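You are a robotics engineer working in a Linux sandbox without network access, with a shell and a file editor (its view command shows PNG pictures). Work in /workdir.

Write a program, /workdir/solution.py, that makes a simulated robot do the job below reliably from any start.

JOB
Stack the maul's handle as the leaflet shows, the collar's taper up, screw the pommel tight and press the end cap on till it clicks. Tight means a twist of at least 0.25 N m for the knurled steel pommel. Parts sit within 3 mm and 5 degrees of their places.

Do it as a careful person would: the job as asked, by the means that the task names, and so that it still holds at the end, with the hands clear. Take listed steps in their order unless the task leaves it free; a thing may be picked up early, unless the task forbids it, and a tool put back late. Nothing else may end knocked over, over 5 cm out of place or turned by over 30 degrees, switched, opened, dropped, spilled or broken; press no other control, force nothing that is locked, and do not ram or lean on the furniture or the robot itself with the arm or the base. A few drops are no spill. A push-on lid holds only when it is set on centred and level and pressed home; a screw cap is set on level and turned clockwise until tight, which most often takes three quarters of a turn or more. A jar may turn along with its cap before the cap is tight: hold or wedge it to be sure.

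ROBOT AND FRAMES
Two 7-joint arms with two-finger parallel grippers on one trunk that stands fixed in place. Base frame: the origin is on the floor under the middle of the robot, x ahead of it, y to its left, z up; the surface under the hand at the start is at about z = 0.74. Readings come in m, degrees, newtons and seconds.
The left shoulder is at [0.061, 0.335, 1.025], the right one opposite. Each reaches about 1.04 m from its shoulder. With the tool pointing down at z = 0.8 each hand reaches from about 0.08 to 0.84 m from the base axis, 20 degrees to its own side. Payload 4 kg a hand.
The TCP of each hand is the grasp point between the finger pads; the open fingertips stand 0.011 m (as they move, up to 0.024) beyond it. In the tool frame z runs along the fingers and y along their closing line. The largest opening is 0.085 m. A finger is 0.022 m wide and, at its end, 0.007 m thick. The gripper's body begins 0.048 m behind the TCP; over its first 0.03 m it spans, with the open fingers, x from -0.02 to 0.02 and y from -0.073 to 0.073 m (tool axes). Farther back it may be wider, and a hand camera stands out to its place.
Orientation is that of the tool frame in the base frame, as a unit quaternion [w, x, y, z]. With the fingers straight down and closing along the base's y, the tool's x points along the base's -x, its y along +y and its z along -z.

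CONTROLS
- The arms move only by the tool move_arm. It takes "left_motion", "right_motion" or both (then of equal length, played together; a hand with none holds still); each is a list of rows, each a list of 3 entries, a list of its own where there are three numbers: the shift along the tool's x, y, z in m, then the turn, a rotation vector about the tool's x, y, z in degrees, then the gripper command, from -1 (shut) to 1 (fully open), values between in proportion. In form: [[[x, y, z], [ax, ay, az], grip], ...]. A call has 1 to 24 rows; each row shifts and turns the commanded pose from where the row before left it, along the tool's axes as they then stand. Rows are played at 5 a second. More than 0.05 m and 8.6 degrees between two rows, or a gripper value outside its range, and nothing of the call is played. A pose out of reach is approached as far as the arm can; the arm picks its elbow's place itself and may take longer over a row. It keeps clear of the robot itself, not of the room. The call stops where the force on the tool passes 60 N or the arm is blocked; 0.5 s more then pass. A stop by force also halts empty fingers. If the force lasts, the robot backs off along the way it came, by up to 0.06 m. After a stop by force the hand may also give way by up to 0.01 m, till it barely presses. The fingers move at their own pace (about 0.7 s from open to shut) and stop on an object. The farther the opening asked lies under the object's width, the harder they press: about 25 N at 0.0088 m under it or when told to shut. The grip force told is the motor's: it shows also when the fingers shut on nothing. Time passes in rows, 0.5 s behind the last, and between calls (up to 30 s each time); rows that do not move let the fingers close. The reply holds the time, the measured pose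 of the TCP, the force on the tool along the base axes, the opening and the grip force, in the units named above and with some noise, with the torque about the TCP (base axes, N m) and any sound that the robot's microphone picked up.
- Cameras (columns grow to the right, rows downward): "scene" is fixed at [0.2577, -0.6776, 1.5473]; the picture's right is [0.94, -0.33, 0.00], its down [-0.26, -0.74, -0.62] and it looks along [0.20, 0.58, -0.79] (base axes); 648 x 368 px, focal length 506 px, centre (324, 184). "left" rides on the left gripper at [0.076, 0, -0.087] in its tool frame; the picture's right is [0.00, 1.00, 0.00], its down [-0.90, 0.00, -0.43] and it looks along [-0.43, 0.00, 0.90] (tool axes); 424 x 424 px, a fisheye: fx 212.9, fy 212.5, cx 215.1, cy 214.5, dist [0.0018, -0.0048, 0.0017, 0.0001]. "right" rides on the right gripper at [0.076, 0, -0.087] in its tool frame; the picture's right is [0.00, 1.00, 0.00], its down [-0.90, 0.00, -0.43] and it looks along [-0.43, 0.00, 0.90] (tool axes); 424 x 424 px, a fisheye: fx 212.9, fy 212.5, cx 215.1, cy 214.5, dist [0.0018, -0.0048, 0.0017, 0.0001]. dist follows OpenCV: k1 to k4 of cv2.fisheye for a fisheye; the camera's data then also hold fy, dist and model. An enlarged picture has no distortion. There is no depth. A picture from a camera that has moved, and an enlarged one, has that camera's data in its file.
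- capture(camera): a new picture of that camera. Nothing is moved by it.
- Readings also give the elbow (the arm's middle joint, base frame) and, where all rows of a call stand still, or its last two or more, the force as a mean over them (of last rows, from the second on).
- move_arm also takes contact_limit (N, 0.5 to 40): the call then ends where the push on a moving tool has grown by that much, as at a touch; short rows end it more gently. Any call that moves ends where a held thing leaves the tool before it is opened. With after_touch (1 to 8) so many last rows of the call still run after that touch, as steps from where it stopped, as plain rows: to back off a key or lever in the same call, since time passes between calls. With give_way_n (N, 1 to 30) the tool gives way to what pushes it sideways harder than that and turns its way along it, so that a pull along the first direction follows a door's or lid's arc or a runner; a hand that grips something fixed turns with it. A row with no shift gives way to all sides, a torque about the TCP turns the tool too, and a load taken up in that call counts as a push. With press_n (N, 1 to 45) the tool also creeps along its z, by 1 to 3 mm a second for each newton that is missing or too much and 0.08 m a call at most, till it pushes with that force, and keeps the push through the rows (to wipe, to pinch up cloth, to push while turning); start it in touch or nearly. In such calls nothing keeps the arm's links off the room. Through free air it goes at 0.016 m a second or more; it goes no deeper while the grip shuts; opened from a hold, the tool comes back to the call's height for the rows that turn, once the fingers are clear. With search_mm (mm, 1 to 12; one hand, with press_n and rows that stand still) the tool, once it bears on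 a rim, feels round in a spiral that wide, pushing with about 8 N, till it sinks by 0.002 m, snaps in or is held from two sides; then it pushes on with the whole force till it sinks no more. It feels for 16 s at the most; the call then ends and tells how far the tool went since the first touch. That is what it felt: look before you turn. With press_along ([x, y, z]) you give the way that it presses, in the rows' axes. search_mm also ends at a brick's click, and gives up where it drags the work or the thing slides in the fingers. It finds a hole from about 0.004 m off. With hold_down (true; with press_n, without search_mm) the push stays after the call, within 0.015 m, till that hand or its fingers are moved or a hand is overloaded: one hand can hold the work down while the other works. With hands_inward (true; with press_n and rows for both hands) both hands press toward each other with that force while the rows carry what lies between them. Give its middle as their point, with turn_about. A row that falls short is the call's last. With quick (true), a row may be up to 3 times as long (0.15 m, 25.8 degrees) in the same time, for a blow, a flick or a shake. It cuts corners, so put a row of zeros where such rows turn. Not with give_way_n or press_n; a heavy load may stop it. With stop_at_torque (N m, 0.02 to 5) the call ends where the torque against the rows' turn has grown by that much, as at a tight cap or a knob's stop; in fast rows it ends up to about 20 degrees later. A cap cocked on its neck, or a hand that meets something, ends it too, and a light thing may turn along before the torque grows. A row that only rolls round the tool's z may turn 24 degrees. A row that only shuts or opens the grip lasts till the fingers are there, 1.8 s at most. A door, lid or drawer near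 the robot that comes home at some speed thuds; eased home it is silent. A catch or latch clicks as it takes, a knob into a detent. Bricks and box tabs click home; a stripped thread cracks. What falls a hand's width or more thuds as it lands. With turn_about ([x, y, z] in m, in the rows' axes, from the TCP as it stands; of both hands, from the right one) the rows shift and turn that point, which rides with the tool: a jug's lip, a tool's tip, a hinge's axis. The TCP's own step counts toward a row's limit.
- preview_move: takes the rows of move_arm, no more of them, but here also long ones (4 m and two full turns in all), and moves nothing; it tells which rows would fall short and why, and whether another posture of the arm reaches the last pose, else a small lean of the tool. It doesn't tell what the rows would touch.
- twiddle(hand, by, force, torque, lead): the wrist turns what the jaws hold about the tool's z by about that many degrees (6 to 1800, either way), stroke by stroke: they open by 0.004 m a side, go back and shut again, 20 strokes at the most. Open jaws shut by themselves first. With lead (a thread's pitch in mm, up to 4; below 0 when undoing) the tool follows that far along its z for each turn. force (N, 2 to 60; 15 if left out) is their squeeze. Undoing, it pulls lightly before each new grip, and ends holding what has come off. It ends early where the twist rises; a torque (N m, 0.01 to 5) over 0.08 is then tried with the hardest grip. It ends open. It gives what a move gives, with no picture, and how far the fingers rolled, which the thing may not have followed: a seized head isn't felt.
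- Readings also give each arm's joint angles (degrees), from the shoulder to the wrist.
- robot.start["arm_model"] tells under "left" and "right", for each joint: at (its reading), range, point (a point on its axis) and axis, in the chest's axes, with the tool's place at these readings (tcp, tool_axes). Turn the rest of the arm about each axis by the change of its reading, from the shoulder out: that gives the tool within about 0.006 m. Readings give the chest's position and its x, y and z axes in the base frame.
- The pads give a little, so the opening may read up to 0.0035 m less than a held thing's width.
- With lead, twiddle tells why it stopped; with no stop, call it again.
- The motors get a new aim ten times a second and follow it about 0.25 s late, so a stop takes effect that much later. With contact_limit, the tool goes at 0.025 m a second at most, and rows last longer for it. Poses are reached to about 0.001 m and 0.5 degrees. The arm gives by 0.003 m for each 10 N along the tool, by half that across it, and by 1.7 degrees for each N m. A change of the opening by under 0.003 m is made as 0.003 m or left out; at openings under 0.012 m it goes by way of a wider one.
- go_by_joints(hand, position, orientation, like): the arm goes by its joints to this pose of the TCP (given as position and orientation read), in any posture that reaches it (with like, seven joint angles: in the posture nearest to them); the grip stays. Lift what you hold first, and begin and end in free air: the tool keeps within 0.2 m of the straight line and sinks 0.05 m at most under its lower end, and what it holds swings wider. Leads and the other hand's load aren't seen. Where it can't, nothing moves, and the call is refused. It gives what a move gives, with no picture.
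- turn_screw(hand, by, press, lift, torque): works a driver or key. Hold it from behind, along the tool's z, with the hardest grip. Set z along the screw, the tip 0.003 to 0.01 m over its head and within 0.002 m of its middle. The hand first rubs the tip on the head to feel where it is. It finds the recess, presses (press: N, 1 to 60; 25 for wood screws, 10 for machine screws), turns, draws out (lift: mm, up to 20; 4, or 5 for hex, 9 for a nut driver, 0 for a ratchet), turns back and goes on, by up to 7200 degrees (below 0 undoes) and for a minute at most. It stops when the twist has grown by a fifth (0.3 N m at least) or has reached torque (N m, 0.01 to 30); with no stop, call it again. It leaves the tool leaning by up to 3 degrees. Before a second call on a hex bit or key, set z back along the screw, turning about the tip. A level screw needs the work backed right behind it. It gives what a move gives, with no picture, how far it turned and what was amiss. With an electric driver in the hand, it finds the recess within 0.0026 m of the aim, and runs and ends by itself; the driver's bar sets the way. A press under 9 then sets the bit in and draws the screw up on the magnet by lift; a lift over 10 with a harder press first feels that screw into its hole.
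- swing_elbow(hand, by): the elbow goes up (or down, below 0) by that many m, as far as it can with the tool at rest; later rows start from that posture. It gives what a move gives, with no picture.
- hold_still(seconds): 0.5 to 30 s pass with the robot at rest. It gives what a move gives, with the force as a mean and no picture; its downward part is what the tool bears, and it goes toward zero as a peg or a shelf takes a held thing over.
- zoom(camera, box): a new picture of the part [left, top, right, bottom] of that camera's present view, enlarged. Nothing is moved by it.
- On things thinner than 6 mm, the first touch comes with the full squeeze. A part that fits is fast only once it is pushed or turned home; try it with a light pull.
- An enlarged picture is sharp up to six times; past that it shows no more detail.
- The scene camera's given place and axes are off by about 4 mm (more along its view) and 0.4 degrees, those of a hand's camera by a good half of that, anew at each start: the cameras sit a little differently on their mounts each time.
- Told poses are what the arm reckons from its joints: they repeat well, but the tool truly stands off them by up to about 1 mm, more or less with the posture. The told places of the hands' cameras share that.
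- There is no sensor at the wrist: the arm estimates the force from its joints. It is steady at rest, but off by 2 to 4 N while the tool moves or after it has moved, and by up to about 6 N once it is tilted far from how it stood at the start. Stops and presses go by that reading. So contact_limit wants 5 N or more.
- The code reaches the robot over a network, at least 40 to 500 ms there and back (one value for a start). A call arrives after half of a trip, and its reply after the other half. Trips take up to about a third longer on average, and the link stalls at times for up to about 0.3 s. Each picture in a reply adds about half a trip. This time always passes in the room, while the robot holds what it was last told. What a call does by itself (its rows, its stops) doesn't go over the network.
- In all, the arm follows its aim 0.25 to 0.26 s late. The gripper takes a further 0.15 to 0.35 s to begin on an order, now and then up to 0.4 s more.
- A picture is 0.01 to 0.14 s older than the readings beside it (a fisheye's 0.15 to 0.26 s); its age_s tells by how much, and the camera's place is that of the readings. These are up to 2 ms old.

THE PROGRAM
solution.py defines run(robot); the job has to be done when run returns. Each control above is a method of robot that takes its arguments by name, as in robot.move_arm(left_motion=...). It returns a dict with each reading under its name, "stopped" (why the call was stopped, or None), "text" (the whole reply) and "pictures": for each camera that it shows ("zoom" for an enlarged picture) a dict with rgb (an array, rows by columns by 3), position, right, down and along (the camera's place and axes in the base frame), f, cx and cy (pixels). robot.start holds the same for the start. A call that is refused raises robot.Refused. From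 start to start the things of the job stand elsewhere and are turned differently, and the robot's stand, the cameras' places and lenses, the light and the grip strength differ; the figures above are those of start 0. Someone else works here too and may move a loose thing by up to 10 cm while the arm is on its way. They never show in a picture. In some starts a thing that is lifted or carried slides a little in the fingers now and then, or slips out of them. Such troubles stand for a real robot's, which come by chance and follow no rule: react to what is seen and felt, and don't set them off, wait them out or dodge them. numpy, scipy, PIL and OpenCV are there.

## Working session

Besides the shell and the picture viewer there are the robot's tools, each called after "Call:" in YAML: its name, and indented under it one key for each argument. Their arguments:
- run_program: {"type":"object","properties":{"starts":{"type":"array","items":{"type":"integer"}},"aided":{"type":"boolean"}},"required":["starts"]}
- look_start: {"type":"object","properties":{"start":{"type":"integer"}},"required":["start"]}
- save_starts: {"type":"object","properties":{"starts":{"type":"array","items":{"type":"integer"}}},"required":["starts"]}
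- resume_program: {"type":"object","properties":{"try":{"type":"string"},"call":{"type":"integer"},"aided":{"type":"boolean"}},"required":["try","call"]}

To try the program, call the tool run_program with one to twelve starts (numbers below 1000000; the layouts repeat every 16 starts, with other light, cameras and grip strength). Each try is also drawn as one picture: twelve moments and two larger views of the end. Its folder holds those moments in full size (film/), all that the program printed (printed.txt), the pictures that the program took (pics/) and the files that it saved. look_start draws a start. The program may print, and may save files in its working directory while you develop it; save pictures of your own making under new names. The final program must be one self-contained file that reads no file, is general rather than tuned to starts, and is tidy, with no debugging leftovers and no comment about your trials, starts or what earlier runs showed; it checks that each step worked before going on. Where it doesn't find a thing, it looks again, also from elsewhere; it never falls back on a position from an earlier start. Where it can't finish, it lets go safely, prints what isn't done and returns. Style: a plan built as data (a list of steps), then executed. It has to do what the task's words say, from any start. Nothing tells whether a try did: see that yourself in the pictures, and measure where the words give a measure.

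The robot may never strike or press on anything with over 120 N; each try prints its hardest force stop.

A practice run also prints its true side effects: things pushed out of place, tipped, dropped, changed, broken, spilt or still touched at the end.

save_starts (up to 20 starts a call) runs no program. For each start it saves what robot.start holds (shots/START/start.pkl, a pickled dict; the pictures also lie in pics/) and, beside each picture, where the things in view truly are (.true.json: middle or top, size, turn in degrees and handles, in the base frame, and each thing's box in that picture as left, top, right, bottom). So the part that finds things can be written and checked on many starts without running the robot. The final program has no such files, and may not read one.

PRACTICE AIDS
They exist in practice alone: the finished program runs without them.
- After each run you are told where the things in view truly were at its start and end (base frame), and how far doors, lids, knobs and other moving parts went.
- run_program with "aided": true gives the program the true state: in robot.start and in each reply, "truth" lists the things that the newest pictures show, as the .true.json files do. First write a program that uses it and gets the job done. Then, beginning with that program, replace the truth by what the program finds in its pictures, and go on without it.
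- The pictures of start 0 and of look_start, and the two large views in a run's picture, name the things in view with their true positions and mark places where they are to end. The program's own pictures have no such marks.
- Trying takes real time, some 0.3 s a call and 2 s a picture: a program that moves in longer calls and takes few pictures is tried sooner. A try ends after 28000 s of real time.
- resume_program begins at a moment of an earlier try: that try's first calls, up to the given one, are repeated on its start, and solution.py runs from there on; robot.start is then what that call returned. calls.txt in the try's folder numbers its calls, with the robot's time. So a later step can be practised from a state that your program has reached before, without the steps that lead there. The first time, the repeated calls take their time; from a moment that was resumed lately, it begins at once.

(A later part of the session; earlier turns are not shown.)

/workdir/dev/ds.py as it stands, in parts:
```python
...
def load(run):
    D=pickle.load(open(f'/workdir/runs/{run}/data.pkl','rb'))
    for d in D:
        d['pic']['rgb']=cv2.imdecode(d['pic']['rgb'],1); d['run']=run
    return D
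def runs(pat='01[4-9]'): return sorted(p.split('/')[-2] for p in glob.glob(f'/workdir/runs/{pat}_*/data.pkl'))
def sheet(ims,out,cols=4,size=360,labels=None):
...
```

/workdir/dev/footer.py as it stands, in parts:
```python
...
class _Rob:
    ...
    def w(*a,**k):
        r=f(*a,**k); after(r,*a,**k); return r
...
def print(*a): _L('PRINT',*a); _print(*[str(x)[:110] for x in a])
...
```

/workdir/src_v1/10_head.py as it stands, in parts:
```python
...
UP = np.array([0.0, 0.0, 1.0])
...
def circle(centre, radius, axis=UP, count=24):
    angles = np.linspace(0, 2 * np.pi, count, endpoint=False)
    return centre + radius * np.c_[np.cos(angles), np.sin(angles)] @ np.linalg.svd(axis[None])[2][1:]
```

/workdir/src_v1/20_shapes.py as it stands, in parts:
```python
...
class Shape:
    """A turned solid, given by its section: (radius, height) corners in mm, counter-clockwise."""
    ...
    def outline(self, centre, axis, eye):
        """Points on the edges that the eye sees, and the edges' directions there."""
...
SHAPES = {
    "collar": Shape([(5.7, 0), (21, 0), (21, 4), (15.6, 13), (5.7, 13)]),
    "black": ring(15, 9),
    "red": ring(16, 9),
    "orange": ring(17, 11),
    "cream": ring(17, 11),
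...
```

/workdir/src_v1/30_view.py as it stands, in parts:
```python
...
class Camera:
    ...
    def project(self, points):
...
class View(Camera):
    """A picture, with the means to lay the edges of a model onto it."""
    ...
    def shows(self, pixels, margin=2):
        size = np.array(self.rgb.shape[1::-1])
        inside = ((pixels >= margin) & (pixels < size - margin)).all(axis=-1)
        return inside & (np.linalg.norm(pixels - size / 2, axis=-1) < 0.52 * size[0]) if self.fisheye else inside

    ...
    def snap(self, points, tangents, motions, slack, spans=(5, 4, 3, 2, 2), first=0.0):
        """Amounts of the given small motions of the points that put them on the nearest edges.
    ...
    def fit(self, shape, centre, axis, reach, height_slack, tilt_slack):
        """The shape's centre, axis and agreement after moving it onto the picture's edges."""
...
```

```bash
cd /workdir && ls runs | tail -20; cat runs/019_start19/log.txt | cut -c1-220
```

```text
015_start104
015_start105
015_start106
015_start107
015_start108
016_start0
016_start1
016_start13
016_start14
016_start15
016_start2
017_start0
018_start0
018_start6
019_start17
019_start18
019_start19
019_start20
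019_start21
019_start24
   0.0 STEP bring the arms into posture
   0.0    go_by_joints left None  z 1.0999 F [2.0, 0.1, 1.4] o 0.0853 [-0.6, 6.9, -5.9, 89.2, 0.7, 83.9, 54.6] 
   5.7    go_by_joints right None  z 1.1003 F [1.1, 0.3, 0.3] o 0.0853 [0.3, 7.0, -4.9, 89.0, 0.4, 84.2, 55.0] 
  11.0 STEP find the board
  14.6   board ([450.0, -20.0, 754.0], np.float64(1.0))
  14.6 STEP find the maul
  21.6   #3 maul 0.69 tilt 0.2 [344.1, 146.0, 850.6] true maul head err [1.1, -1.0, -0.4] tilt 0
  21.6 STEP calibrate the right camera
  30.6   #4 maul 0.61 tilt 0.2 [339.5, 148.0, 852.4] true maul head err [-3.5, 1.0, 1.4] tilt 0
  35.2   #5 maul 0.6 tilt 0.3 [343.5, 149.9, 851.7] true maul head err [0.5, 2.9, 0.7] tilt 0
  39.5   #6 maul 0.72 tilt 0.4 [345.4, 146.1, 851.5] true maul head err [2.4, -0.9, 0.5] tilt 0
  39.5   calib [1.3, 1.2, 2.4] [-0.21, -0.14, -0.08] 0.6
  39.5   #7 maul 0.72 tilt 0.1 [342.6, 147.0, 850.2] true maul head err [-0.4, -0.0, -0.8] tilt 0
  39.5 STEP calibrate the left camera
  49.6   #8 maul 0.69 tilt 0.2 [343.1, 145.7, 850.8] true maul head err [0.1, -1.3, -0.2] tilt 0
  54.1   #9 maul 0.7 tilt 0.0 [345.0, 146.3, 850.5] true maul head err [2.0, -0.7, -0.5] tilt 0
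  58.4   #10 maul 0.61 tilt 0.2 [344.4, 148.3, 851.0] true maul head err [1.4, 1.3, -0.0] tilt 0
  58.4   calib [0.3, 1.4, 0.9] [0.04, -0.01, -0.0] 0.2
  58.4   #11 maul 0.61 tilt 0.2 [343.7, 147.0, 850.7] true maul head err [0.7, 0.0, -0.3] tilt 0
  58.4 STEP measure the board
  67.2   board ([450.0, -20.0, 754.0], np.float64(1.0))
  67.2 STEP find the parts
  74.2   #15 id ('shim', 0, {'collar': 0.34, 'shim': 0.65})  [418.0, 120.0] true brass shim err [0.3, 0.2, 0.1] tilt 0
  74.2   #16 id ('black', 1, {'black': 0.49, 'pommel': 0.19})  [598.0, 264.0] true black err [1.4, 0.8, 0.2] tilt 0
  74.2   #17 id ('cream', 1, {'cream': 0.67, 'pommel': 0.27})  [452.0, 291.0] true cream err [1.5, 0.1, 0.4] tilt 0
  79.7   #19 id ('pommel', 0, {'cream': 0.42, 'pommel': 0.59})  [351.0, 36.0] true knurled steel pommel err [0.9, 0.8, 0.7] tilt 0
  79.7   #20 id ('black', 0, {'black': 0.34, 'pommel': 0.16})  [554.0, -29.0] true black err [1.7, 0.3, 0.3] tilt 0
  79.7   #21 id ('red', 0, {'red': 0.53})  [492.0, -39.0] true red err [1.7, -0.0, 0.4] tilt 0
  79.7   #22 id ('red', 0, {'red': 0.57})  [498.0, 32.0] true red err [1.2, 0.4, 0.2] tilt 0
  79.7   #23 id ('orange', 49, {'collar': 0.31, 'orange': 0.48})  [623.0, -33.0] true orange err [2.6, -0.9, -2.7] tilt 48
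  90.9   #25 id ('cream', 0, {'cream': 0.6, 'pommel': 0.28})  [314.0, -148.0] true cream err [0.3, -0.6, 0.3] tilt 0
  90.9   #26 id ('shim', 0, {'collar': 0.23, 'shim': 0.59})  [427.0, -251.0] true brass shim err [0.2, -0.4, 0.2] tilt 0
  90.9   #27 id ('collar', 0, {'collar': 0.63, 'shim': 0.17})  [298.0, -245.0] true brass collar err [1.1, -1.3, 0.2] tilt 0
  90.9   #28 id None  [463.0, -92.0] true brass end cap err [-0.4, -2.0, 3.0] tilt 0
  90.9   #28 id ('cap', 0, {'cap': 0.15}) small [462.0, -92.0] true brass end cap err [-0.8, -0.5, 0.3] tilt 0
  98.0   #30 id ('orange', 0, {'orange': 0.56})  [420.0, -349.0] true orange err [-0.1, -0.4, 0.0] tilt 0
  98.0 STEP stand the maul safely
  98.0 STEP stack part 1 (collar)
  98.0   choose collar [296.1, -247.3, 760.2] left 112 0.0 True
 108.5   #31 id ('collar', 1, {'collar': 1.21, 'shim': 0.38})  [296.0, -244.0] true brass collar err [1.4, 0.0, -0.8] tilt 0
 117.0   picked collar 0.0416 [0.1, -0.0, 18.4]
 122.0   #32 maul 0.6 tilt 0.1 [343.9, 146.8, 850.4] true maul head err [0.9, -0.2, -0.6] tilt 0
 122.0   #32 maul 0.6 tilt 0.1 [343.9, 146.8, 850.4] true maul head err [0.9, -0.2, -0.6] tilt 0
 124.8   lined [0.4, -0.0, 17.8] 0.3 miss [-0.2, 0.1]
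 126.8   lowered 931.0 931.0 [1.0, -0.7, 1.1]
 129.7   lowered 878.7 878.1 [0.1, -0.2, 1.2]
 129.7   #33 maul 0.39 tilt 0.1 [343.5, 147.0, 850.0] true maul head err [0.5, -0.0, -1.0] tilt 0
 133.4   #34 maul 0.63 tilt 0.1 [343.7, 146.9, 850.6] true maul head err [0.7, -0.1, -0.4] tilt 0
 133.4   #34 shown collar False (0.66, 0.2, [0.3, -0.1]) true brass collar err [0.6, -0.1, 0.5] tilt 0
 137.9   #35 maul 0.54 tilt 0.1 [344.1, 146.9, 851.0] true maul head err [1.1, -0.1, -0.0] tilt 0
 137.9   #35 shown collar True (0.66, 0.1, [0.2, -0.6]) true brass collar err [1.0, 0.1, 0.5] tilt 0
 137.9 STEP stack part 2 (black)
 137.9   choose black [555.7, -29.7, 758.3] left 164 0.0 True
 142.7   #36 id ('black', 1, {'black': 0.78, 'pommel': 0.16})  [557.0, -33.0] true black err [0.7, 0.3, -0.4] tilt 0
 150.4   picked black 0.0296 [0.2, 0.0, 21.1]
 156.3   #37 maul 0.55 tilt 0.1 [343.7, 146.6, 850.4] true maul head err [0.7, -0.4, -0.6] tilt 0
 156.3   #37 maul 0.55 tilt 0.1 [343.7, 146.6, 850.4] true maul head err [0.7, -0.4, -0.6] tilt 0
 160.1   lined [-0.1, 0.0, 22.4] 1.3 miss [-0.3, -0.4]
 162.1   lowered 931.0 930.9 [-0.3, 0.1, 1.2]
 165.0   lowered 876.1 875.8 [1.1, 0.9, 2.5]
 165.0   #38 maul 0.37 tilt 0.2 [344.5, 146.7, 850.8] true maul head err [1.5, -0.3, -0.2] tilt 0
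 168.8   #39 maul 0.56 tilt 0.0 [343.8, 146.9, 850.9] true maul head err [0.8, -0.1, -0.1] tilt 0
 168.8   #39 shown black True (0.62, 0.0, [-0.8, -0.0]) true black err [0.8, -0.1, 0.5] tilt 0
 168.8 STEP stack part 3 (red)
 168.8   choose red [498.2, 34.4, 758.2] left 130 0.0 True
 172.4   #40 id ('red', 1, {'red': 1.09})  [500.0, 30.0] true red err [0.4, 0.2, -0.0] tilt 0
 181.0   picked red 0.0317 [0.8, 0.0, 21.8]
 185.9   #41 maul 0.56 tilt 0.1 [344.1, 146.9, 850.6] true maul head err [1.1, -0.1, -0.4] tilt 0
 185.9   #41 maul 0.56 tilt 0.1 [344.1, 146.9, 850.6] true maul head err [1.1, -0.1, -0.4] tilt 0
 189.6   lined [0.2, -0.0, 23.3] 1.7 miss [-0.6, -0.1]
 191.8   lowered 931.0 930.5 [0.3, -0.2, 1.8]
 194.8   lowered 875.2 875.3 [-0.6, 1.2, 2.6]
 194.8   #42 maul 0.45 tilt 0.4 [343.8, 146.2, 850.7] true maul head err [0.8, 0.2, -0.3] tilt 0
 198.5   #43 maul 0.6 tilt 0.1 [343.6, 146.9, 850.6] true maul head err [0.6, -0.1, -0.4] tilt 0
 198.5   #43 shown red True (0.59, 0.1, [-0.0, 0.2]) true red err [0.5, -0.2, 0.5] tilt 0
 198.5 STEP stack part 4 (shim)
 198.5   choose shim [418.3, 119.2, 763.1] left 124 0.0 True
 202.4   #44 id ('cream', 18, {'collar': 0.34, 'shim': 0.65, 'cream': 0.22, 'pommel': 0.15})  [418.0, 118.0] true brass shim err [-1.2, 2.1, -1.9] tilt 0
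 202.4 PRINT stack part 4 (shim): the shim lies otherwise than it seemed
 202.4   choose shim [427.2, -251.4, 763.2] right 193 0.0 True
 211.4   #45 id ('shim', 1, {'collar': 0.23, 'shim': 1.08})  [427.0, -251.0] true brass shim err [-0.8, -0.4, -0.6] tilt 0
 217.3   picked shim 0.0328 [-0.4, -0.0, 19.4]
 222.5   #46 maul 0.56 tilt 0.1 [342.8, 147.0, 850.6] true maul head err [-0.2, 0.0, -0.4] tilt 0
 222.5   #46 maul 0.56 tilt 0.1 [342.8, 147.0, 850.6] true maul head err [-0.2, 0.0, -0.4] tilt 0
 226.2   lined [-1.7, 0.0, 20.7] 0.2 miss [-0.1, 0.9]
 228.2   lowered 931.0 931.0 [0.4, 1.6, 0.3]
 231.1   lowered 880.8 879.8 [-1.4, -0.1, 0.7]
 231.1   #47 maul 0.45 tilt 0.0 [343.0, 147.0, 850.7] true maul head err [0.0, -0.0, -0.3] tilt 0
 234.7   #48 maul 0.53 tilt 0.0 [342.6, 146.9, 850.8] true maul head err [-0.4, -0.1, -0.2] tilt 0
 234.7   #48 shown shim True (0.65, 0.0, [-0.6, 0.2]) true brass shim err [0.6, -0.1, 0.5] tilt 0
 234.7 STEP stack part 5 (orange)
 234.7   choose orange [629.6, -34.9, 753.3] right 183 15.0 False
 239.7   #49 id ('orange', 50, {'collar': 0.31, 'orange': 1.0})  [629.0, -36.0] true orange err [-0.8, -0.5, -2.9] tilt 48
 247.9   picked orange 0.0328 [-6.8, 0.0, 14.0]
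 255.6   #50 id ('orange', 0, {'collar': 0.31, 'orange': 1.54})  [556.0, -39.0] true orange err [-0.2, 0.4, -0.4] tilt 0
 255.6 PRINT stack part 5 (orange): the orange needed a new grip
 255.6   choose orange [550.8, -38.6, 758.6] right 196 0.0 True
 260.0   #51 id None  [551.0, -39.0] true red err [59.9, 0.4, 4.3] tilt 0
 265.1   #53 id ('orange', 0, {'orange': 0.65})  [534.0, 42.0] true orange err [-1.2, -0.2, 0.1] tilt 0
 265.1 PRINT stack part 5 (orange): the orange is not where it was
 265.1   choose orange [533.8, 41.8, 759.1] right 219 0.0 True
 270.9   #54 id ('orange', 0, {'orange': 1.23})  [535.0, 42.0] true orange err [-1.0, -0.3, -0.8] tilt 0
 279.2   picked orange 0.0341 [-0.2, -0.0, 21.0]
 283.5   #55 maul 0.55 tilt 0.1 [342.9, 146.9, 850.7] true maul head err [-0.1, -0.1, -0.3] tilt 0
 283.5   #55 maul 0.55 tilt 0.1 [342.9, 146.9, 850.7] true maul head err [-0.1, -0.1, -0.3] tilt 0
 287.2   lined [-0.7, -0.0, 22.5] 1.0 miss [-0.0, 0.1]
 289.2   lowered 931.0 930.2 [0.9, -0.4, 0.3]
 292.2   lowered 875.0 875.7 [-1.7, -1.2, 0.3]
 292.2   #56 maul 0.51 tilt 0.3 [342.9, 147.3, 850.3] true maul head err [-0.1, 0.3, -0.7] tilt 0
 295.7   #57 maul 0.52 tilt 0.4 [342.0, 147.6, 850.2] true maul head err [-1.0, 0.6, -0.8] tilt 0
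 295.7   #57 shown orange True (0.61, 0.1, [-0.0, 0.6]) true orange err [-0.5, 0.2, 0.5] tilt 0
 295.7 STEP stack part 6 (cream)
 295.7   choose cream [452.5, 290.1, 759.4] left 173 0.0 True
 304.9   #58 id ('black', 27, {'cream': 0.67, 'pommel': 0.27, 'black': 0.22})  [450.0, 290.0] true cream err [0.7, -2.0, 3.1] tilt 0
 304.9 PRINT stack part 6 (cream): the cream lies otherwise than it seemed
 304.9   choose cream [314.3, -148.6, 759.3] right 216 0.0 True
 313.8   #59 id ('cream', 0, {'cream': 1.21, 'pommel': 0.53})  [312.0, -148.0] true cream err [-0.3, 0.2, -0.5] tilt 0
 322.5   picked cream 0.0341 [-0.1, 0.0, 20.5]
 326.9   #60 maul 0.55 tilt 0.1 [342.8, 146.7, 850.5] true maul head err [-0.2, -0.3, -0.5] tilt 0
 326.9   #60 maul 0.55 tilt 0.1 [342.8, 146.7, 850.5] true maul head err [-0.2, -0.3, -0.5] tilt 0
 330.8   lined [-1.5, -0.0, 22.1] 1.2 miss [0.2, -0.4]
 332.8   lowered 931.0 931.2 [0.2, 0.7, -0.1]
 335.9   lowered 875.3 875.2 [0.2, -1.6, -0.1]
 335.9   #61 maul 0.47 tilt 0.5 [343.3, 147.8, 850.9] true maul head err [0.3, -0.2, -0.1] tilt 0
 339.7   #62 maul 0.54 tilt 0.1 [342.8, 147.0, 850.6] true maul head err [-0.2, -0.0, -0.4] tilt 0
 339.7   #62 shown cream True (0.63, 0.1, [0.3, 0.2]) true cream err [-0.4, 0.1, 0.5] tilt 0
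 339.7 STEP stack part 7 (orange)
 339.7   choose orange [420.9, -349.4, 759.0] right 178 0.0 True
 344.9   #63 id ('orange', 0, {'orange': 1.1})  [419.0, -349.0] true orange err [-0.7, -0.0, -0.8] tilt 0
 353.1   picked orange 0.0335 [0.5, -0.0, 20.5]
 358.7   #64 maul 0.56 tilt 0.1 [342.6, 146.8, 850.7] true maul head err [-0.4, -0.2, -0.3] tilt 0
 358.7   #64 maul 0.56 tilt 0.1 [342.6, 146.8, 850.7] true maul head err [-0.4, -0.2, -0.3] tilt 0
 362.5   lined [-0.8, 0.0, 22.2] 1.3 miss [-0.3, -0.1]
 364.5   lowered 931.0 931.6 [-1.5, -0.3, 0.8]
 367.4   lowered 884.5 883.9 [-1.5, -0.5, -0.3]
 367.4   #65 maul 0.48 tilt 0.1 [342.9, 146.8, 850.4] true maul head err [-0.1, -0.2, -0.6] tilt 0
 371.1   #66 maul 0.55 tilt 0.0 [342.8, 147.1, 850.8] true maul head err [-0.2, 0.1, -0.2] tilt 0
 371.1   #66 shown orange True (0.65, 0.1, [0.1, 0.1]) true orange err [-0.2, 0.1, 0.5] tilt 0
 371.1 STEP stack part 8 (cream)
 371.1   choose cream [416.8, 121.1, 761.1] left 119 0.0 False
 380.4   #67 id ('cream', 7, {'collar': 0.34, 'shim': 0.65, 'cream': 0.41, 'pommel': 0.31})  [418.0, 119.0] true brass shim err [1.0, -1.9, -2.1] tilt 0
 388.0   picked cream 0.0325 [-0.3, 0.0, 17.6]
 395.6   #68 id None  [459.0, 69.0] true brass shim err [2.4, -2.8, 7.5] tilt 0
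 395.6   #68 id None  [458.0, 70.0] true brass shim err [1.4, -1.8, 8.2] tilt 0
 399.6   #70 id ('shim', 0, {'collar': 0.22, 'black': 0.32, 'cream': 0.21, 'shim': 0.63})  [459.0, 71.0] true brass shim err [1.8, 0.2, 0.0] tilt 0
 399.6   #71 id None  [420.0, 115.0] true brass shim err [-36.6, 43.2, 8.0] tilt 0
 399.6   #71 id ('cap', 11, {'cap': 0.12}) small [419.0, 119.0] true brass shim err [-37.2, 45.5, 9.8] tilt 0
 399.6 PRINT stack part 8 (cream): the cream needed a new grip
 405.7   #73 id ('cream', 1, {'cream': 1.33, 'pommel': 0.5, 'black': 0.22})  [453.0, 290.0] true cream err [1.2, 0.1, 0.4] tilt 0
 405.7   #74 id None  [420.0, 121.0] true brass shim err [-37.1, 49.0, 8.0] tilt 0
 405.7   choose cream [452.2, 290.1, 759.4] left 173 0.0 True
 413.0   #75 id ('pommel', 6, {'cream': 1.33, 'pommel': 0.69, 'black': 0.44})  [450.0, 290.0] true cream err [1.6, -1.0, -0.4] tilt 0
 413.0 PRINT stack part 8 (cream): the cream lies otherwise than it seemed
 418.4   #77 id ('pommel', 10, {'cream': 1.33, 'pommel': 0.92, 'black': 0.44})  [452.0, 291.0] true cream err [0.9, -0.8, 4.7] tilt 0
 418.4   #78 id None  [420.0, 120.0] true brass shim err [-37.1, 48.0, 8.0] tilt 0
 423.3   #80 id None  [420.0, 116.0] true brass shim err [-36.6, 44.0, 8.0] tilt 0
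 423.3   #81 id None  [245.0, -34.0] true knurled steel pommel err [-104.6, -69.0, 3.0] tilt 0
 432.4   #83 id None  [428.0, -248.0] true brass end cap err [-35.4, -158.0, 3.0] tilt 0
 432.4   #84 id None  [243.0, -98.0] true knurled steel pommel err [-107.4, -133.0, 3.0] tilt 0
 432.4   #85 id ('cap', 23, {'cap': 0.18}) small [427.0, -250.0] true brass end cap err [-36.7, -159.9, 4.9] tilt 0
 445.9   #89 id None  [240.0, -164.0] true knurled steel pommel err [-109.5, -199.0, 3.0] tilt 0
 450.2   #91 id None  [418.0, 114.0] true brass shim err [-39.0, 42.0, 8.0] tilt 0
 457.7   #93 id ('cream', 0, {'cream': 1.9, 'pommel': 1.26, 'black': 0.44})  [453.0, 290.0] true cream err [1.6, -0.5, 0.3] tilt 0
 457.7   #94 id None  [421.0, 117.0] true brass shim err [-36.5, 45.0, 8.0] tilt 0
 457.7   choose cream [452.6, 289.5, 759.3] left 173 0.0 True
 463.7   #95 id ('pommel', 6, {'cream': 1.9, 'pommel': 1.47, 'black': 0.66})  [451.0, 291.0] true cream err [1.0, -0.9, -1.3] tilt 0
 463.7 PRINT stack part 8 (cream): the cream lies otherwise than it seemed
 469.1   #97 id ('pommel', 10, {'cream': 1.9, 'pommel': 1.69, 'black': 0.66})  [453.0, 290.0] true cream err [1.0, -0.9, 4.6] tilt 0
 469.1   #98 id None  [419.0, 121.0] true brass shim err [-38.1, 49.0, 8.0] tilt 0
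 469.1   #99 id None  [244.0, 209.0] true brass collar err [-99.1, 62.0, -69.0] tilt 0
 475.1   #101 id None  [419.0, 116.0] true brass shim err [-37.6, 44.0, 8.0] tilt 0
 497.8   #107 id None  [418.0, 115.0] true brass shim err [-39.0, 43.0, 8.0] tilt 0
 506.9   #109 id ('cream', 0, {'cream': 2.47, 'pommel': 2.01, 'black': 0.66})  [453.0, 290.0] true cream err [1.3, -0.7, 0.3] tilt 0
 506.9   #110 id None  [421.0, 117.0] true brass shim err [-36.5, 45.0, 8.0] tilt 0
 506.9   choose cream [452.3, 289.3, 759.3] left 173 0.0 True
 513.8   #111 id ('pommel', 6, {'cream': 2.47, 'pommel': 2.2, 'black': 0.88})  [450.0, 290.0] true cream err [1.8, -1.1, -0.7] tilt 0
 513.8 PRINT stack part 8 (cream): the cream lies otherwise than it seemed
 519.2   #113 id ('pommel', 0, {'cream': 2.47, 'pommel': 2.45, 'black': 0.88})  [453.0, 290.0] true cream err [1.0, -1.8, 1.6] tilt 0
 519.2   #114 id None  [419.0, 121.0] true brass shim err [-38.1, 49.0, 8.0] tilt 0
 525.2   #116 id None  [419.0, 115.0] true brass shim err [-37.6, 43.0, 8.0] tilt 0
 549.0   #122 id None  [418.0, 115.0] true brass shim err [-39.0, 43.0, 8.0] tilt 0
 557.3   #124 id ('pommel', 24, {'cream': 2.47, 'pommel': 2.78, 'black': 1.0})  [453.0, 290.0] true cream err [1.5, -2.3, 6.7] tilt 0
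 557.3   #125 id None  [420.0, 117.0] true brass shim err [-37.5, 45.0, 8.0] tilt 0
 576.3   #130 id None  [420.0, 116.0] true brass shim err [-36.7, 44.0, 8.0] tilt 0
 576.3   #131 id None  [342.0, 111.0] true knurled steel pommel err [-7.7, 76.0, 3.0] tilt 0
 588.1   #133 id None  [241.0, -129.0] true knurled steel pommel err [-109.3, -164.0, 3.0] tilt 0
 596.9 PRINT Stopped at 'stack part 8 (cream)': no cream can be found that the fingers can get at
 596.9 PRINT Not done: stack part 8 (cream); stack part 9 (shim); stack part 10 (red); stack part 11 (black); set the pommel on; screw the pommel tight; press the cap on; take the hands away
 602.3 elbows (-0.3779, 0.3612) board [450.0, -20.0] cpu 62.762804579 pics 136
```

```bash
cd /workdir && cat dev/lib.py dev/ds.py dev/t16.py; for r in runs/018_* runs/019_* runs/017_*; do echo $r; tail -1 $r/log.txt; done
```

```text
import glob
from ds import *
for _f in sorted(glob.glob('/workdir/src/[1-4]*.py')): exec(compile(open(_f).read(),_f,'exec'))
def draw(v,pts,img=None,col=(0,255,0),k=2):
    if img is None: img=cv2.resize(v.rgb,None,fx=k,fy=k,interpolation=cv2.INTER_CUBIC)
    for u in v.project(pts): cv2.circle(img,(int((u[0]+.5)*k*8-4),int((u[1]+.5)*k*8-4)),6,col,-1,cv2.LINE_AA,3)
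    return img
def kind_of(t):
    for k in SHAPES:
        if k in t['name']: return k
def target(d,zmin=0,zmax=0.8):
    p=d['pose'][0]
    u=[t for t in d['truth'] if d['name'] in t['name'] and zmin<t['centre'][2]<zmax]
    return min(u,key=lambda t:apart(t['centre'],p)) if u else None
import pickle,cv2,numpy as np,glob
def load(run):
    D=pickle.load(open(f'/workdir/runs/{run}/data.pkl','rb'))
    for d in D:
        d['pic']['rgb']=cv2.imdecode(d['pic']['rgb'],1); d['run']=run
    return D
def runs(pat='01[4-9]'): return sorted(p.split('/')[-2] for p in glob.glob(f'/workdir/runs/{pat}_*/data.pkl'))
def sheet(ims,out,cols=4,size=360,labels=None):
    o=[]
    for k,i in enumerate(ims):
        i=np.ascontiguousarray(i[:,:,::-1]); h,w=i.shape[:2]; s=size/max(h,w)
        i=cv2.resize(i,(int(w*s),int(h*s)),interpolation=cv2.INTER_AREA if s<1 else cv2.INTER_CUBIC)
        o.append(i)
    hh=max(i.shape[0] for i in o); ww=max(i.shape[1] for i in o); oo=[]
    for k,i in enumerate(o):
        c=np.zeros((hh,ww,3),np.uint8); c[:i.shape[0],:i.shape[1]]=i
        if labels: cv2.putText(c,str(labels[k]),(3,12),0,0.42,(0,0,0),3); cv2.putText(c,str(labels[k]),(3,12),0,0.42,(0,255,255),1)
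        oo.append(c)
    while len(oo)%cols: oo.append(np.zeros_like(oo[0]))
    cv2.imwrite('/workdir/v/'+out,np.vstack([np.hstack(oo[i:i+cols]) for i in range(0,len(oo),cols)]))
from lib import *
import sys
ALL=[d for r in runs(sys.argv[1]) for d in load(r)]
for k in SHAPES:
  for mode in('inspect','line_up','scan'):
    E=[]
    for d in ALL:
        if mode not in d['tag'].split('/')[-2:] or d['pic']['f']<400: continue
        v=View(d['pic'],d['corr'])
        if mode=='line_up':
            if d['held'][0]!=k: continue
            ts=[t for t in d['truth'] if k in t['name'] and t['centre'][2]>0.96]
        else: ts=[t for t in d['truth'] if k in t['name'] and t['centre'][2]<0.77 and t['tilt']==0 and v.shows(v.project(circle(np.array(t['centre']),.025))).all()]
        for t in ts:
            c0=np.array(t['centre'])
            if mode!='line_up': c0[2]=(0.762 if k=='shim' else .754)+SHAPES[k].height/2
            c,a,s=v.fit(SHAPES[k],c0,UP,0.004,0.005,5); R=d['pose'][1]
            E.append(np.r_[R.T@(c-c0)*1000,np.degrees(R.T@a)[:2],s,t['tilt']])
    if E: print('%-7s %-8s'%(k,mode),len(E),np.median(E,0).round(2),np.std(E,0).round(1)[:5])
runs/018_start0
 616.6 cpu 15.789028647 pics 88
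runs/018_start6
 680.6 cpu 15.565015846 pics 92
runs/019_start17
 632.9 elbows (-0.3552, 0.522) board [510.0, -92.0] cpu 29.898797084 pics 92
runs/019_start18
 757.3 elbows (-0.4579, 0.525) board [404.0, -36.0] cpu 34.669185314 pics 95
runs/019_start19
 602.3 elbows (-0.3779, 0.3612) board [450.0, -20.0] cpu 62.762804579 pics 136
runs/019_start20
 627.4 elbows (-0.344, 0.6269) board [394.0, 62.0] cpu 26.528746747 pics 85
runs/019_start21
 674.1 elbows (-0.3681, 0.4471) board [554.0, -36.0] cpu 30.169613703 pics 92
runs/019_start24
 642.9 elbows (-0.351, 0.3969) board [496.0, 36.0] cpu 27.680655033 pics 89
runs/017_start0
 151.1 cpu 13.048070975 pics 52
```

```bash
cd /workdir/dev && cat > t17.py <<'E'
from lib import *
import sys
D=load(sys.argv[1]); idx=[int(a) for a in sys.argv[2:]]
sheet([D[i]['pic']['rgb'] for i in idx],'t17.png',cols=4,size=360,labels=idx)
E
python3 t17.py 019_start19 15 44 67 68 17 58 75 77 33 34 35 85
```

```text
(no output)
```

View /workdir/v/t17.png

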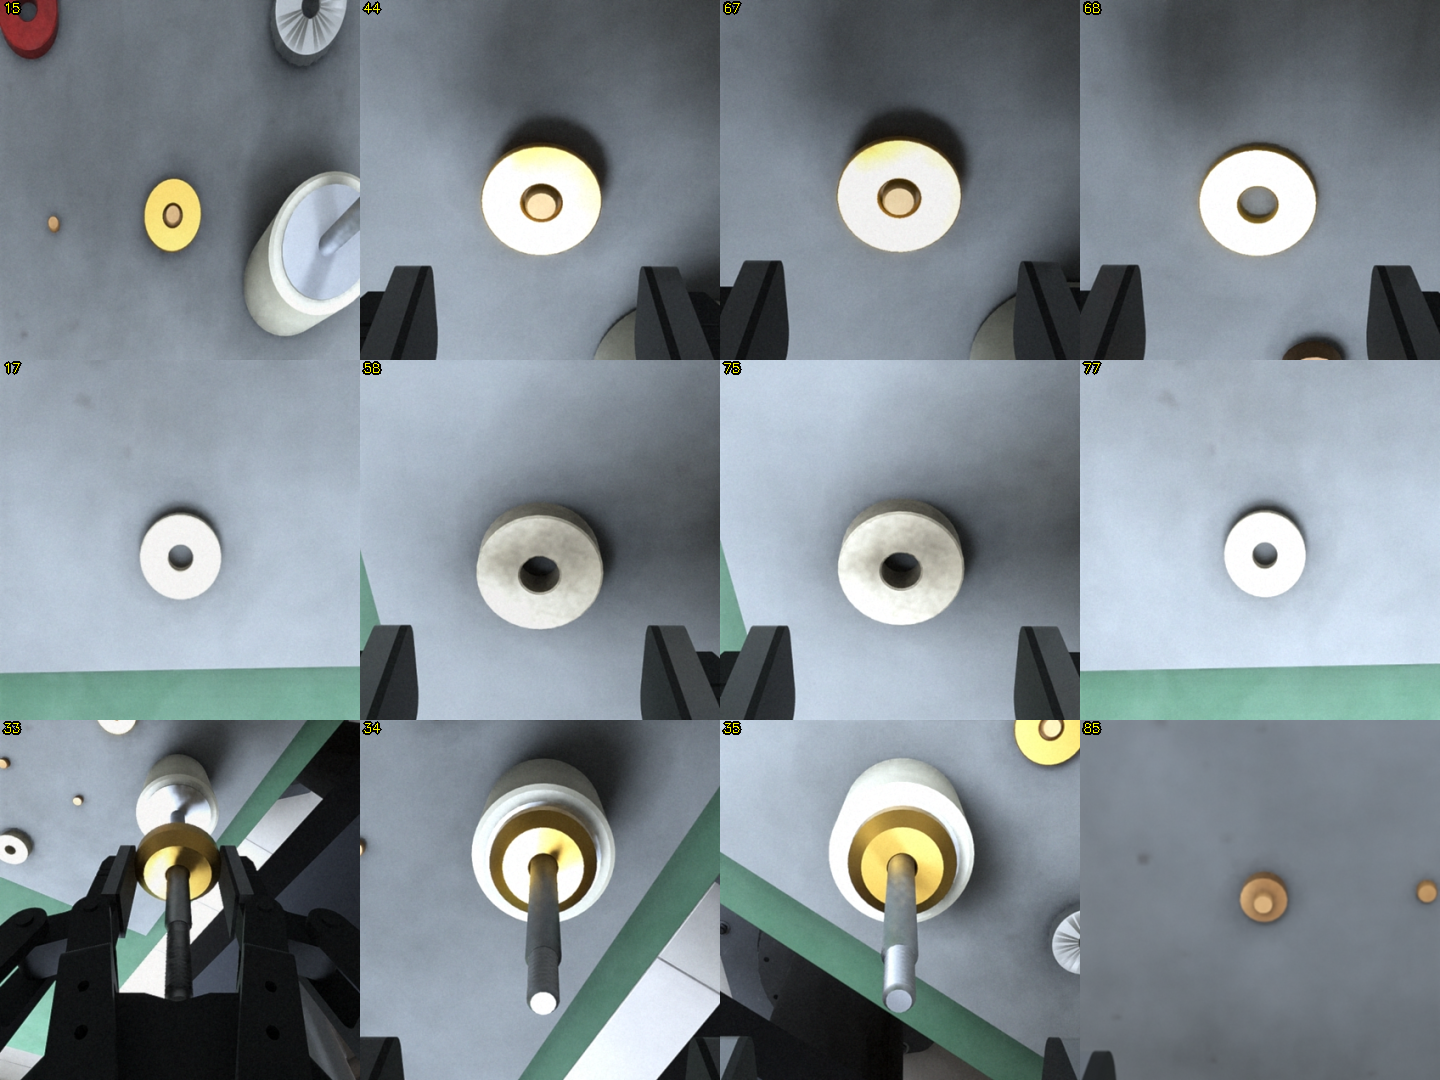

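```bash
cd /workdir/dev && python3 t16.py '01[89]' ; cat t5.py | head -40; python3 - <<'E'
from lib import *
from collections import Counter
for r in runs('01[4-6]'):
    D=load(r); print(r,len(D),dict(Counter(d['tag'] for d in D)), list(D[0].keys()) if r.endswith('102') or r.endswith('13') else '')
E
```

```text
collar  inspect  9 [-0.32  0.06  0.75 -0.2  -0.09  0.61  0.  ] [0.6 0.8 0.9 0.2 0.2]
collar  line_up  8 [ 0.01 -0.31  0.79 -0.06  0.21  0.6   0.  ] [0.7 0.7 0.3 0.3 0.4]
collar  scan     9 [ 0.12 -0.06  2.7   1.55 -0.39  0.82  0.  ] [1.  1.4 1.7 1.3 3.8]
black   inspect  19 [-0.46 -0.4   2.19 -0.99 -1.95  0.76  0.  ] [0.9 0.7 1.8 7.5 1.2]
black   line_up  15 [-1.33  0.02  2.95  1.24  0.24  0.73  0.  ] [0.6 0.5 0.7 1.6 0.7]
black   scan     15 [-0.27 -0.13 -3.42 -4.26  5.29  0.7   0.  ] [1.  2.1 3.9 6.2 9.8]
red     inspect  16 [-0.61  0.04  1.97  1.21 -0.27  0.8   0.  ] [0.8 0.6 0.9 1.7 1.1]
red     line_up  15 [-1.34 -0.23  2.24 -1.06 -0.44  0.75  0.  ] [0.9 0.4 1.  2.  1. ]
red     scan     21 [-0.56 -0.06  3.34 -0.55 -0.67  0.83  0.  ] [0.7 1.4 3.3 6.6 6.1]
orange  inspect  18 [-0.85  0.05  2.07  1.07 -0.36  0.8   0.  ] [0.9 0.7 1.  4.9 0.6]
orange  line_up  16 [-1.84 -0.26  2.98  1.73 -0.29  0.71  0.  ] [0.8 0.7 0.9 1.3 1. ]
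orange  scan     18 [-0.3  -0.58  4.5   0.5   0.51  0.86  0.  ] [1.3 2.  1.8 5.2 7.3]
cream   inspect  20 [-0.06  0.06  1.52  0.7   0.01  0.86  0.  ] [0.8 0.5 0.5 0.6 0.3]
cream   line_up  15 [-1.45 -0.1   2.73  1.43 -0.18  0.7   0.  ] [0.6 0.4 0.7 1.2 0.8]
cream   scan     25 [-0.26 -0.75  2.79  4.93  0.51  0.93  0.  ] [0.9 1.5 2.5 4.6 7.2]
shim    inspect  19 [-0.62 -0.13  1.98  0.37  0.12  0.78  0.  ] [0.8 0.6 2.1 0.7 0.5]
shim    line_up  15 [-1.48 -0.08  2.36  0.38 -0.07  0.73  1.  ] [0.8 0.4 1.  3.3 1.2]
shim    scan     32 [-0.21 -0.4   7.08  0.91 -0.16  0.92  0.  ] [1.6 1.2 3.4 1.9 0.9]
pommel  inspect  8 [ 0.49 -0.18  0.04  0.05  0.2   0.8   0.  ] [0.7 0.6 0.5 0.3 0.3]
pommel  line_up  8 [-0.31 -0.15  0.47  0.74  0.21  0.65  0.  ] [0.7 0.3 0.4 1.5 0.3]
pommel  scan     13 [-0.74 -0.44  1.89  1.1   1.79  0.91  0.  ] [1.1 1.6 2.3 5.5 5.6]
cap     inspect  7 [-0.47  0.13  1.36  0.66 -0.21  0.77  0.  ] [1.  0.8 0.5 2.3 0.3]
cap     line_up  7 [-1.15  0.37  2.36  1.9   0.04  0.67  1.  ] [0.9 0.5 0.7 2.4 1.2]
cap     scan     13 [ 0.05 -0.39  1.38 -3.02 -3.95  0.76  0.  ] [0.6 1.3 3.  4.4 4.9]
from lib import *
import sys
ALL=[d for r in runs() for d in load(r) if d['tag'] in('hover','place','after')]
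def refine(sec,items,fixr,fixz,iters=4):
    sec=np.array(sec,float)
    for it in range(iters):
        S=Shape(sec); res=[]; ag=[]
        for v,c0 in items:
            c,a,s=v.fit(S,c0,UP,0.005,0.003,0.3); ag.append(s)
            P,T=S.outline(c,a,v.eye); loc=P-c; z=loc@a; rad=loc-np.outer(z,a); r=np.linalg.norm(rad,axis=1); rad/=r[:,None]
            rz=np.c_[r,z]; W=np.zeros((len(sec),len(P)))
            best=np.full(len(P),9.)
            for i in range(len(sec)):
                j=(i+1)%len(sec); A,Bb=S.corners[i],S.corners[j]; t=np.clip((rz-A)@(Bb-A)/((Bb-A)@(Bb-A)),0,1); dd=np.linalg.norm(rz-A-t[:,None]*(Bb-A),axis=1)
                m=dd<best-1e-9; best[m]=dd[m]; W[:,m]=0; W[i,m]=1-t[m]; W[j,m]=t[m]
            mot=[np.broadcast_to(w,P.shape) for w in np.eye(3)]+[w[:,None]*rad for w in W]+[w[:,None]*a for w in W]
            sl=[.02,.02,.003]+[1e-6 if i in fixr else 1e-3 for i in range(len(sec))]+[1e-6 if i in fixz else 1e-3 for i in range(len(sec))]
            res.append(v.snap(P,T,mot,sl,(4,3,2,2))[3:]*1000)
        print('  ag',np.round(np.percentile(ag,[10,50,90]),2),sec.round(2).tolist())
        sec+=np.median(res,0).reshape(2,-1).T
    return sec
def hov(k,n=14):
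    o=[]
    for d in ALL:
        if d['tag']=='hover' and d['name']==k:
            t=target(d)
            if t is not None and t['tilt']<1 and apart(t['centre'],d['pose'][0])<0.005: o.append((View(d['pic']),np.array(t['centre'])))
    return o[:n]
if __name__=='__main__':
  for k,sec,fr,fz in [('collar',[(5.5, 0), (21, 0), (21, 6), (15.8, 13), (5.5, 13)],[2],[0,3,4]),
   ('black',[(5.5,0),(15,0),(15,9),(5.5,9)],[2],[0,1,2,3]),('red',[(5.5,0),(16,0),(16,9),(5.5,9)],[2],[0,1,2,3]),('orange',[(5.5,0),(17,0),(17,11),(5.5,11)],[2],[0,1,2,3]),
   ('shim',[(5.5,0),(16.5,0),(16.5,3),(5.5,3)],[2],[0,1,2,3]),
   ('pommel',[(4.6,0),(17.8,0),(18,13),(4.6,13)],[2],[0,1,2,3]),
   ('cap',[(0, 0), (9, 0), (9, 7), (7.9, 9.2), (5.9, 11.3), (3.2, 12.6), (0, 13)],[0,2,6],[0,1,6])]:
    print(k); refine(sec,hov(k),fr,fz)
  it=[]
  for d in ALL:
    if d['tag']=='place' and d['name']=='collar':
        t=[t for t in d['truth'] if 'head' in t['name']][0]; it.append((View(d['pic']),at_height(t['centre'],0.754+0.0965)))
  print('head'); refine([(0, 0), (29, 0), (29, 68), (27, 70), (23.5, 70), (23.5, 72),(4.75,72),(4.75,170),(4,170),(4,192),(3,193),(0,193)],it,[0,2,11],[0,1,5,6,10,11],6)
014_start19 75 {'raw': 2, 'survey': 4, 'fingers': 2, 'hover': 15, 'hoverraw': 14, 'place': 13, 'low': 12, 'after': 12, 'heldtilt': 1} 
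014_start21 83 {'raw': 2, 'survey': 4, 'fingers': 2, 'hover': 19, 'hoverraw': 16, 'place': 13, 'low': 12, 'after': 12, 'heldtilt': 3} 
015_start100 75 {'raw': 2, 'survey': 4, 'fingers': 2, 'hover': 15, 'hoverraw': 14, 'place': 13, 'low': 12, 'after': 12, 'heldtilt': 1} 
015_start102 72 {'raw': 2, 'survey': 4, 'fingers': 2, 'hover': 13, 'hoverraw': 13, 'place': 14, 'low': 12, 'after': 12} ['tag', 'arm', 'pic', 'pose', 'opening', 'truth', 'clock', 'run']
015_start103 73 {'raw': 2, 'survey': 4, 'fingers': 2, 'hover': 14, 'hoverraw': 14, 'place': 13, 'low': 12, 'after': 12} 
015_start104 75 {'raw': 2, 'survey': 4, 'fingers': 2, 'hover': 15, 'hoverraw': 14, 'place': 13, 'low': 12, 'after': 12, 'heldtilt': 1} 
015_start105 78 {'raw': 2, 'survey': 4, 'fingers': 2, 'hover': 16, 'hoverraw': 15, 'place': 13, 'low': 12, 'after': 12, 'slipraw': 1, 'heldtilt': 1} 
015_start106 74 {'raw': 2, 'survey': 4, 'fingers': 2, 'hover': 14, 'hoverraw': 14, 'place': 13, 'low': 12, 'after': 12, 'slipraw': 1} 
015_start107 71 {'raw': 2, 'survey': 4, 'fingers': 2, 'hover': 13, 'hoverraw': 13, 'place': 13, 'low': 12, 'after': 12} 
015_start108 71 {'raw': 2, 'survey': 4, 'fingers': 2, 'hover': 13, 'hoverraw': 13, 'place': 13, 'low': 12, 'after': 12} 
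016_start0 17 {'raw': 2, 'survey': 4, 'fingers': 2, 'calib': 6, 'side': 3} 
016_start1 14 {'raw': 2, 'survey': 4, 'fingers': 2, 'calib': 6} 
016_start13 17 {'raw': 2, 'survey': 4, 'fingers': 2, 'calib': 6, 'side': 3} ['tag', 'arm', 'pic', 'pose', 'opening', 'truth', 'clock', 'run']
016_start14 17 {'raw': 2, 'survey': 4, 'fingers': 2, 'calib': 6, 'side': 3} 
016_start15 17 {'raw': 2, 'survey': 4, 'fingers': 2, 'calib': 6, 'side': 3} 
016_start2 14 {'raw': 2, 'survey': 4, 'fingers': 2, 'calib': 6} 
```

```bash
cd /workdir/dev && cat > t18.py <<'E'
from lib import *
import sys
ALL=[d for r in runs('01[89]') for d in load(r)]
def items(k,mode):
    o=[]
    for d in ALL:
        if mode not in d['tag'].split('/')[-2:] or d['pic']['f']<400: continue
        v=View(d['pic'],d['corr'])
        if mode=='line_up':
            if d['held'][0]!=k: continue
            ts=[t for t in d['truth'] if k in t['name'] and t['centre'][2]>0.96 and t['tilt']<=1]
        else: ts=[t for t in d['truth'] if k in t['name'] and 0.755<t['centre'][2]<0.77 and t['tilt']==0 and v.shows(v.project(circle(np.array(t['centre']),.025))).all()]
        for t in ts:
            c0=np.array(t['centre'])
            if mode!='line_up':
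                if k=='shim' and c0[2]<.76: continue
                c0[2]=(0.762 if k=='shim' else .754)+SHAPES[k].height/2
            o.append((v,c0))
    return o
def refine(sec,items,fixr,fixz,iters=4):
    sec=np.array(sec,float)
    for it in range(iters):
        S=Shape(sec); res=[]; ag=[]
        for v,c0 in items:
            c,a,s=v.fit(S,c0,UP,0.004,0.00002,0.05); ag.append(s)
            P,T=S.outline(c,a,v.eye); loc=P-c; z=loc@a; rad=loc-np.outer(z,a); r=np.linalg.norm(rad,axis=1); rad/=r[:,None]
            rz=np.c_[r,z]; W=np.zeros((len(sec),len(P)))
            best=np.full(len(P),9.)
            for i in range(len(sec)):
                j=(i+1)%len(sec); A,Bb=S.corners[i],S.corners[j]; t=np.clip((rz-A)@(Bb-A)/((Bb-A)@(Bb-A)),0,1); dd=np.linalg.norm(rz-A-t[:,None]*(Bb-A),axis=1)
                m=dd<best-1e-9; best[m]=dd[m]; W[:,m]=0; W[i,m]=1-t[m]; W[j,m]=t[m]
            mot=[np.broadcast_to(w,P.shape) for w in np.eye(3)]+[w[:,None]*rad for w in W]+[w[:,None]*a for w in W]
            sl=[.02,.02,.00002]+[1e-6 if i in fixr else 1e-3 for i in range(len(sec))]+[1e-6 if i in fixz else 1e-3 for i in range(len(sec))]
            res.append(v.snap(P,T,mot,sl,(4,3,2,2))[3:]*1000)
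        sec+=np.median(res,0).reshape(2,-1).T
    print('  n',len(items),'ag',np.round(np.percentile(ag,[10,50,90]),2),sec.round(2).tolist())
    return sec
for k in SHAPES:
    sec=(SHAPES[k].corners+[0,SHAPES[k].height/2])*1000; print(k)
    for mode in ('inspect','line_up'):
        refine(sec,items(k,mode),[0,6] if k=='cap' else [],range(9))
E
python3 t18.py
```

```text
collar
  n 9 ag [0.63 0.66 0.7 ] [[5.52, -0.0], [20.87, 0.0], [20.39, 4.0], [15.53, 13.0], [5.66, 13.0]]
  n 8 ag [0.57 0.64 0.7 ] [[5.79, 0.0], [20.69, 0.0], [21.27, 4.0], [15.48, 13.0], [5.81, 13.0]]
black
  n 17 ag [0.71 0.78 0.82] [[5.54, 0.0], [14.93, -0.0], [14.68, 9.0], [5.74, 9.0]]
  n 15 ag [0.63 0.67 0.76] [[6.12, 0.0], [14.37, 0.0], [14.78, 9.0], [5.37, 9.0]]
red
  n 16 ag [0.65 0.78 0.82] [[5.81, 0.0], [15.55, 0.0], [15.9, 9.0], [5.34, 9.0]]
  n 15 ag [0.64 0.7  0.74] [[5.97, 0.0], [15.49, 0.0], [15.75, 9.0], [5.35, 9.0]]
orange
  n 18 ag [0.74 0.79 0.81] [[5.81, 0.0], [16.58, 0.0], [16.89, 11.0], [5.3, 11.0]]
  n 16 ag [0.59 0.66 0.7 ] [[6.15, 0.0], [16.32, 0.0], [16.83, 11.0], [5.34, 11.0]]
cream
  n 20 ag [0.8  0.86 0.87] [[5.76, 0.0], [16.68, 0.0], [16.92, 11.0], [5.3, 11.0]]
  n 15 ag [0.61 0.64 0.68] [[6.02, 0.0], [16.4, 0.0], [16.81, 11.0], [5.3, 11.0]]
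shim
  n 18 ag [0.79 0.87 0.93] [[6.54, 0.0], [15.23, 0.0], [16.31, 3.0], [5.75, 3.0]]
  n 13 ag [0.66 0.75 0.85] [[5.55, 0.0], [16.34, 0.0], [16.12, 3.0], [5.77, 3.0]]
pommel
  n 8 ag [0.74 0.8  0.84] [[4.66, 0.0], [16.74, -0.0], [18.04, 13.0], [4.24, 13.0]]
  n 7 ag [0.62 0.66 0.71] [[4.86, 0.0], [16.3, 0.0], [18.02, 13.0], [4.68, 13.0]]
cap
  n 7 ag [0.73 0.76 0.78] [[0.0, 0.0], [8.6, -0.0], [8.96, 7.7], [8.2, 8.7], [6.4, 10.9], [3.5, 12.5], [0.0, 13.0]]
  n 7 ag [0.52 0.61 0.68] [[0.0, 0.0], [8.56, 0.0], [8.4, 7.7], [8.58, 8.7], [6.4, 10.9], [3.5, 12.5], [0.0, 13.0]]
```

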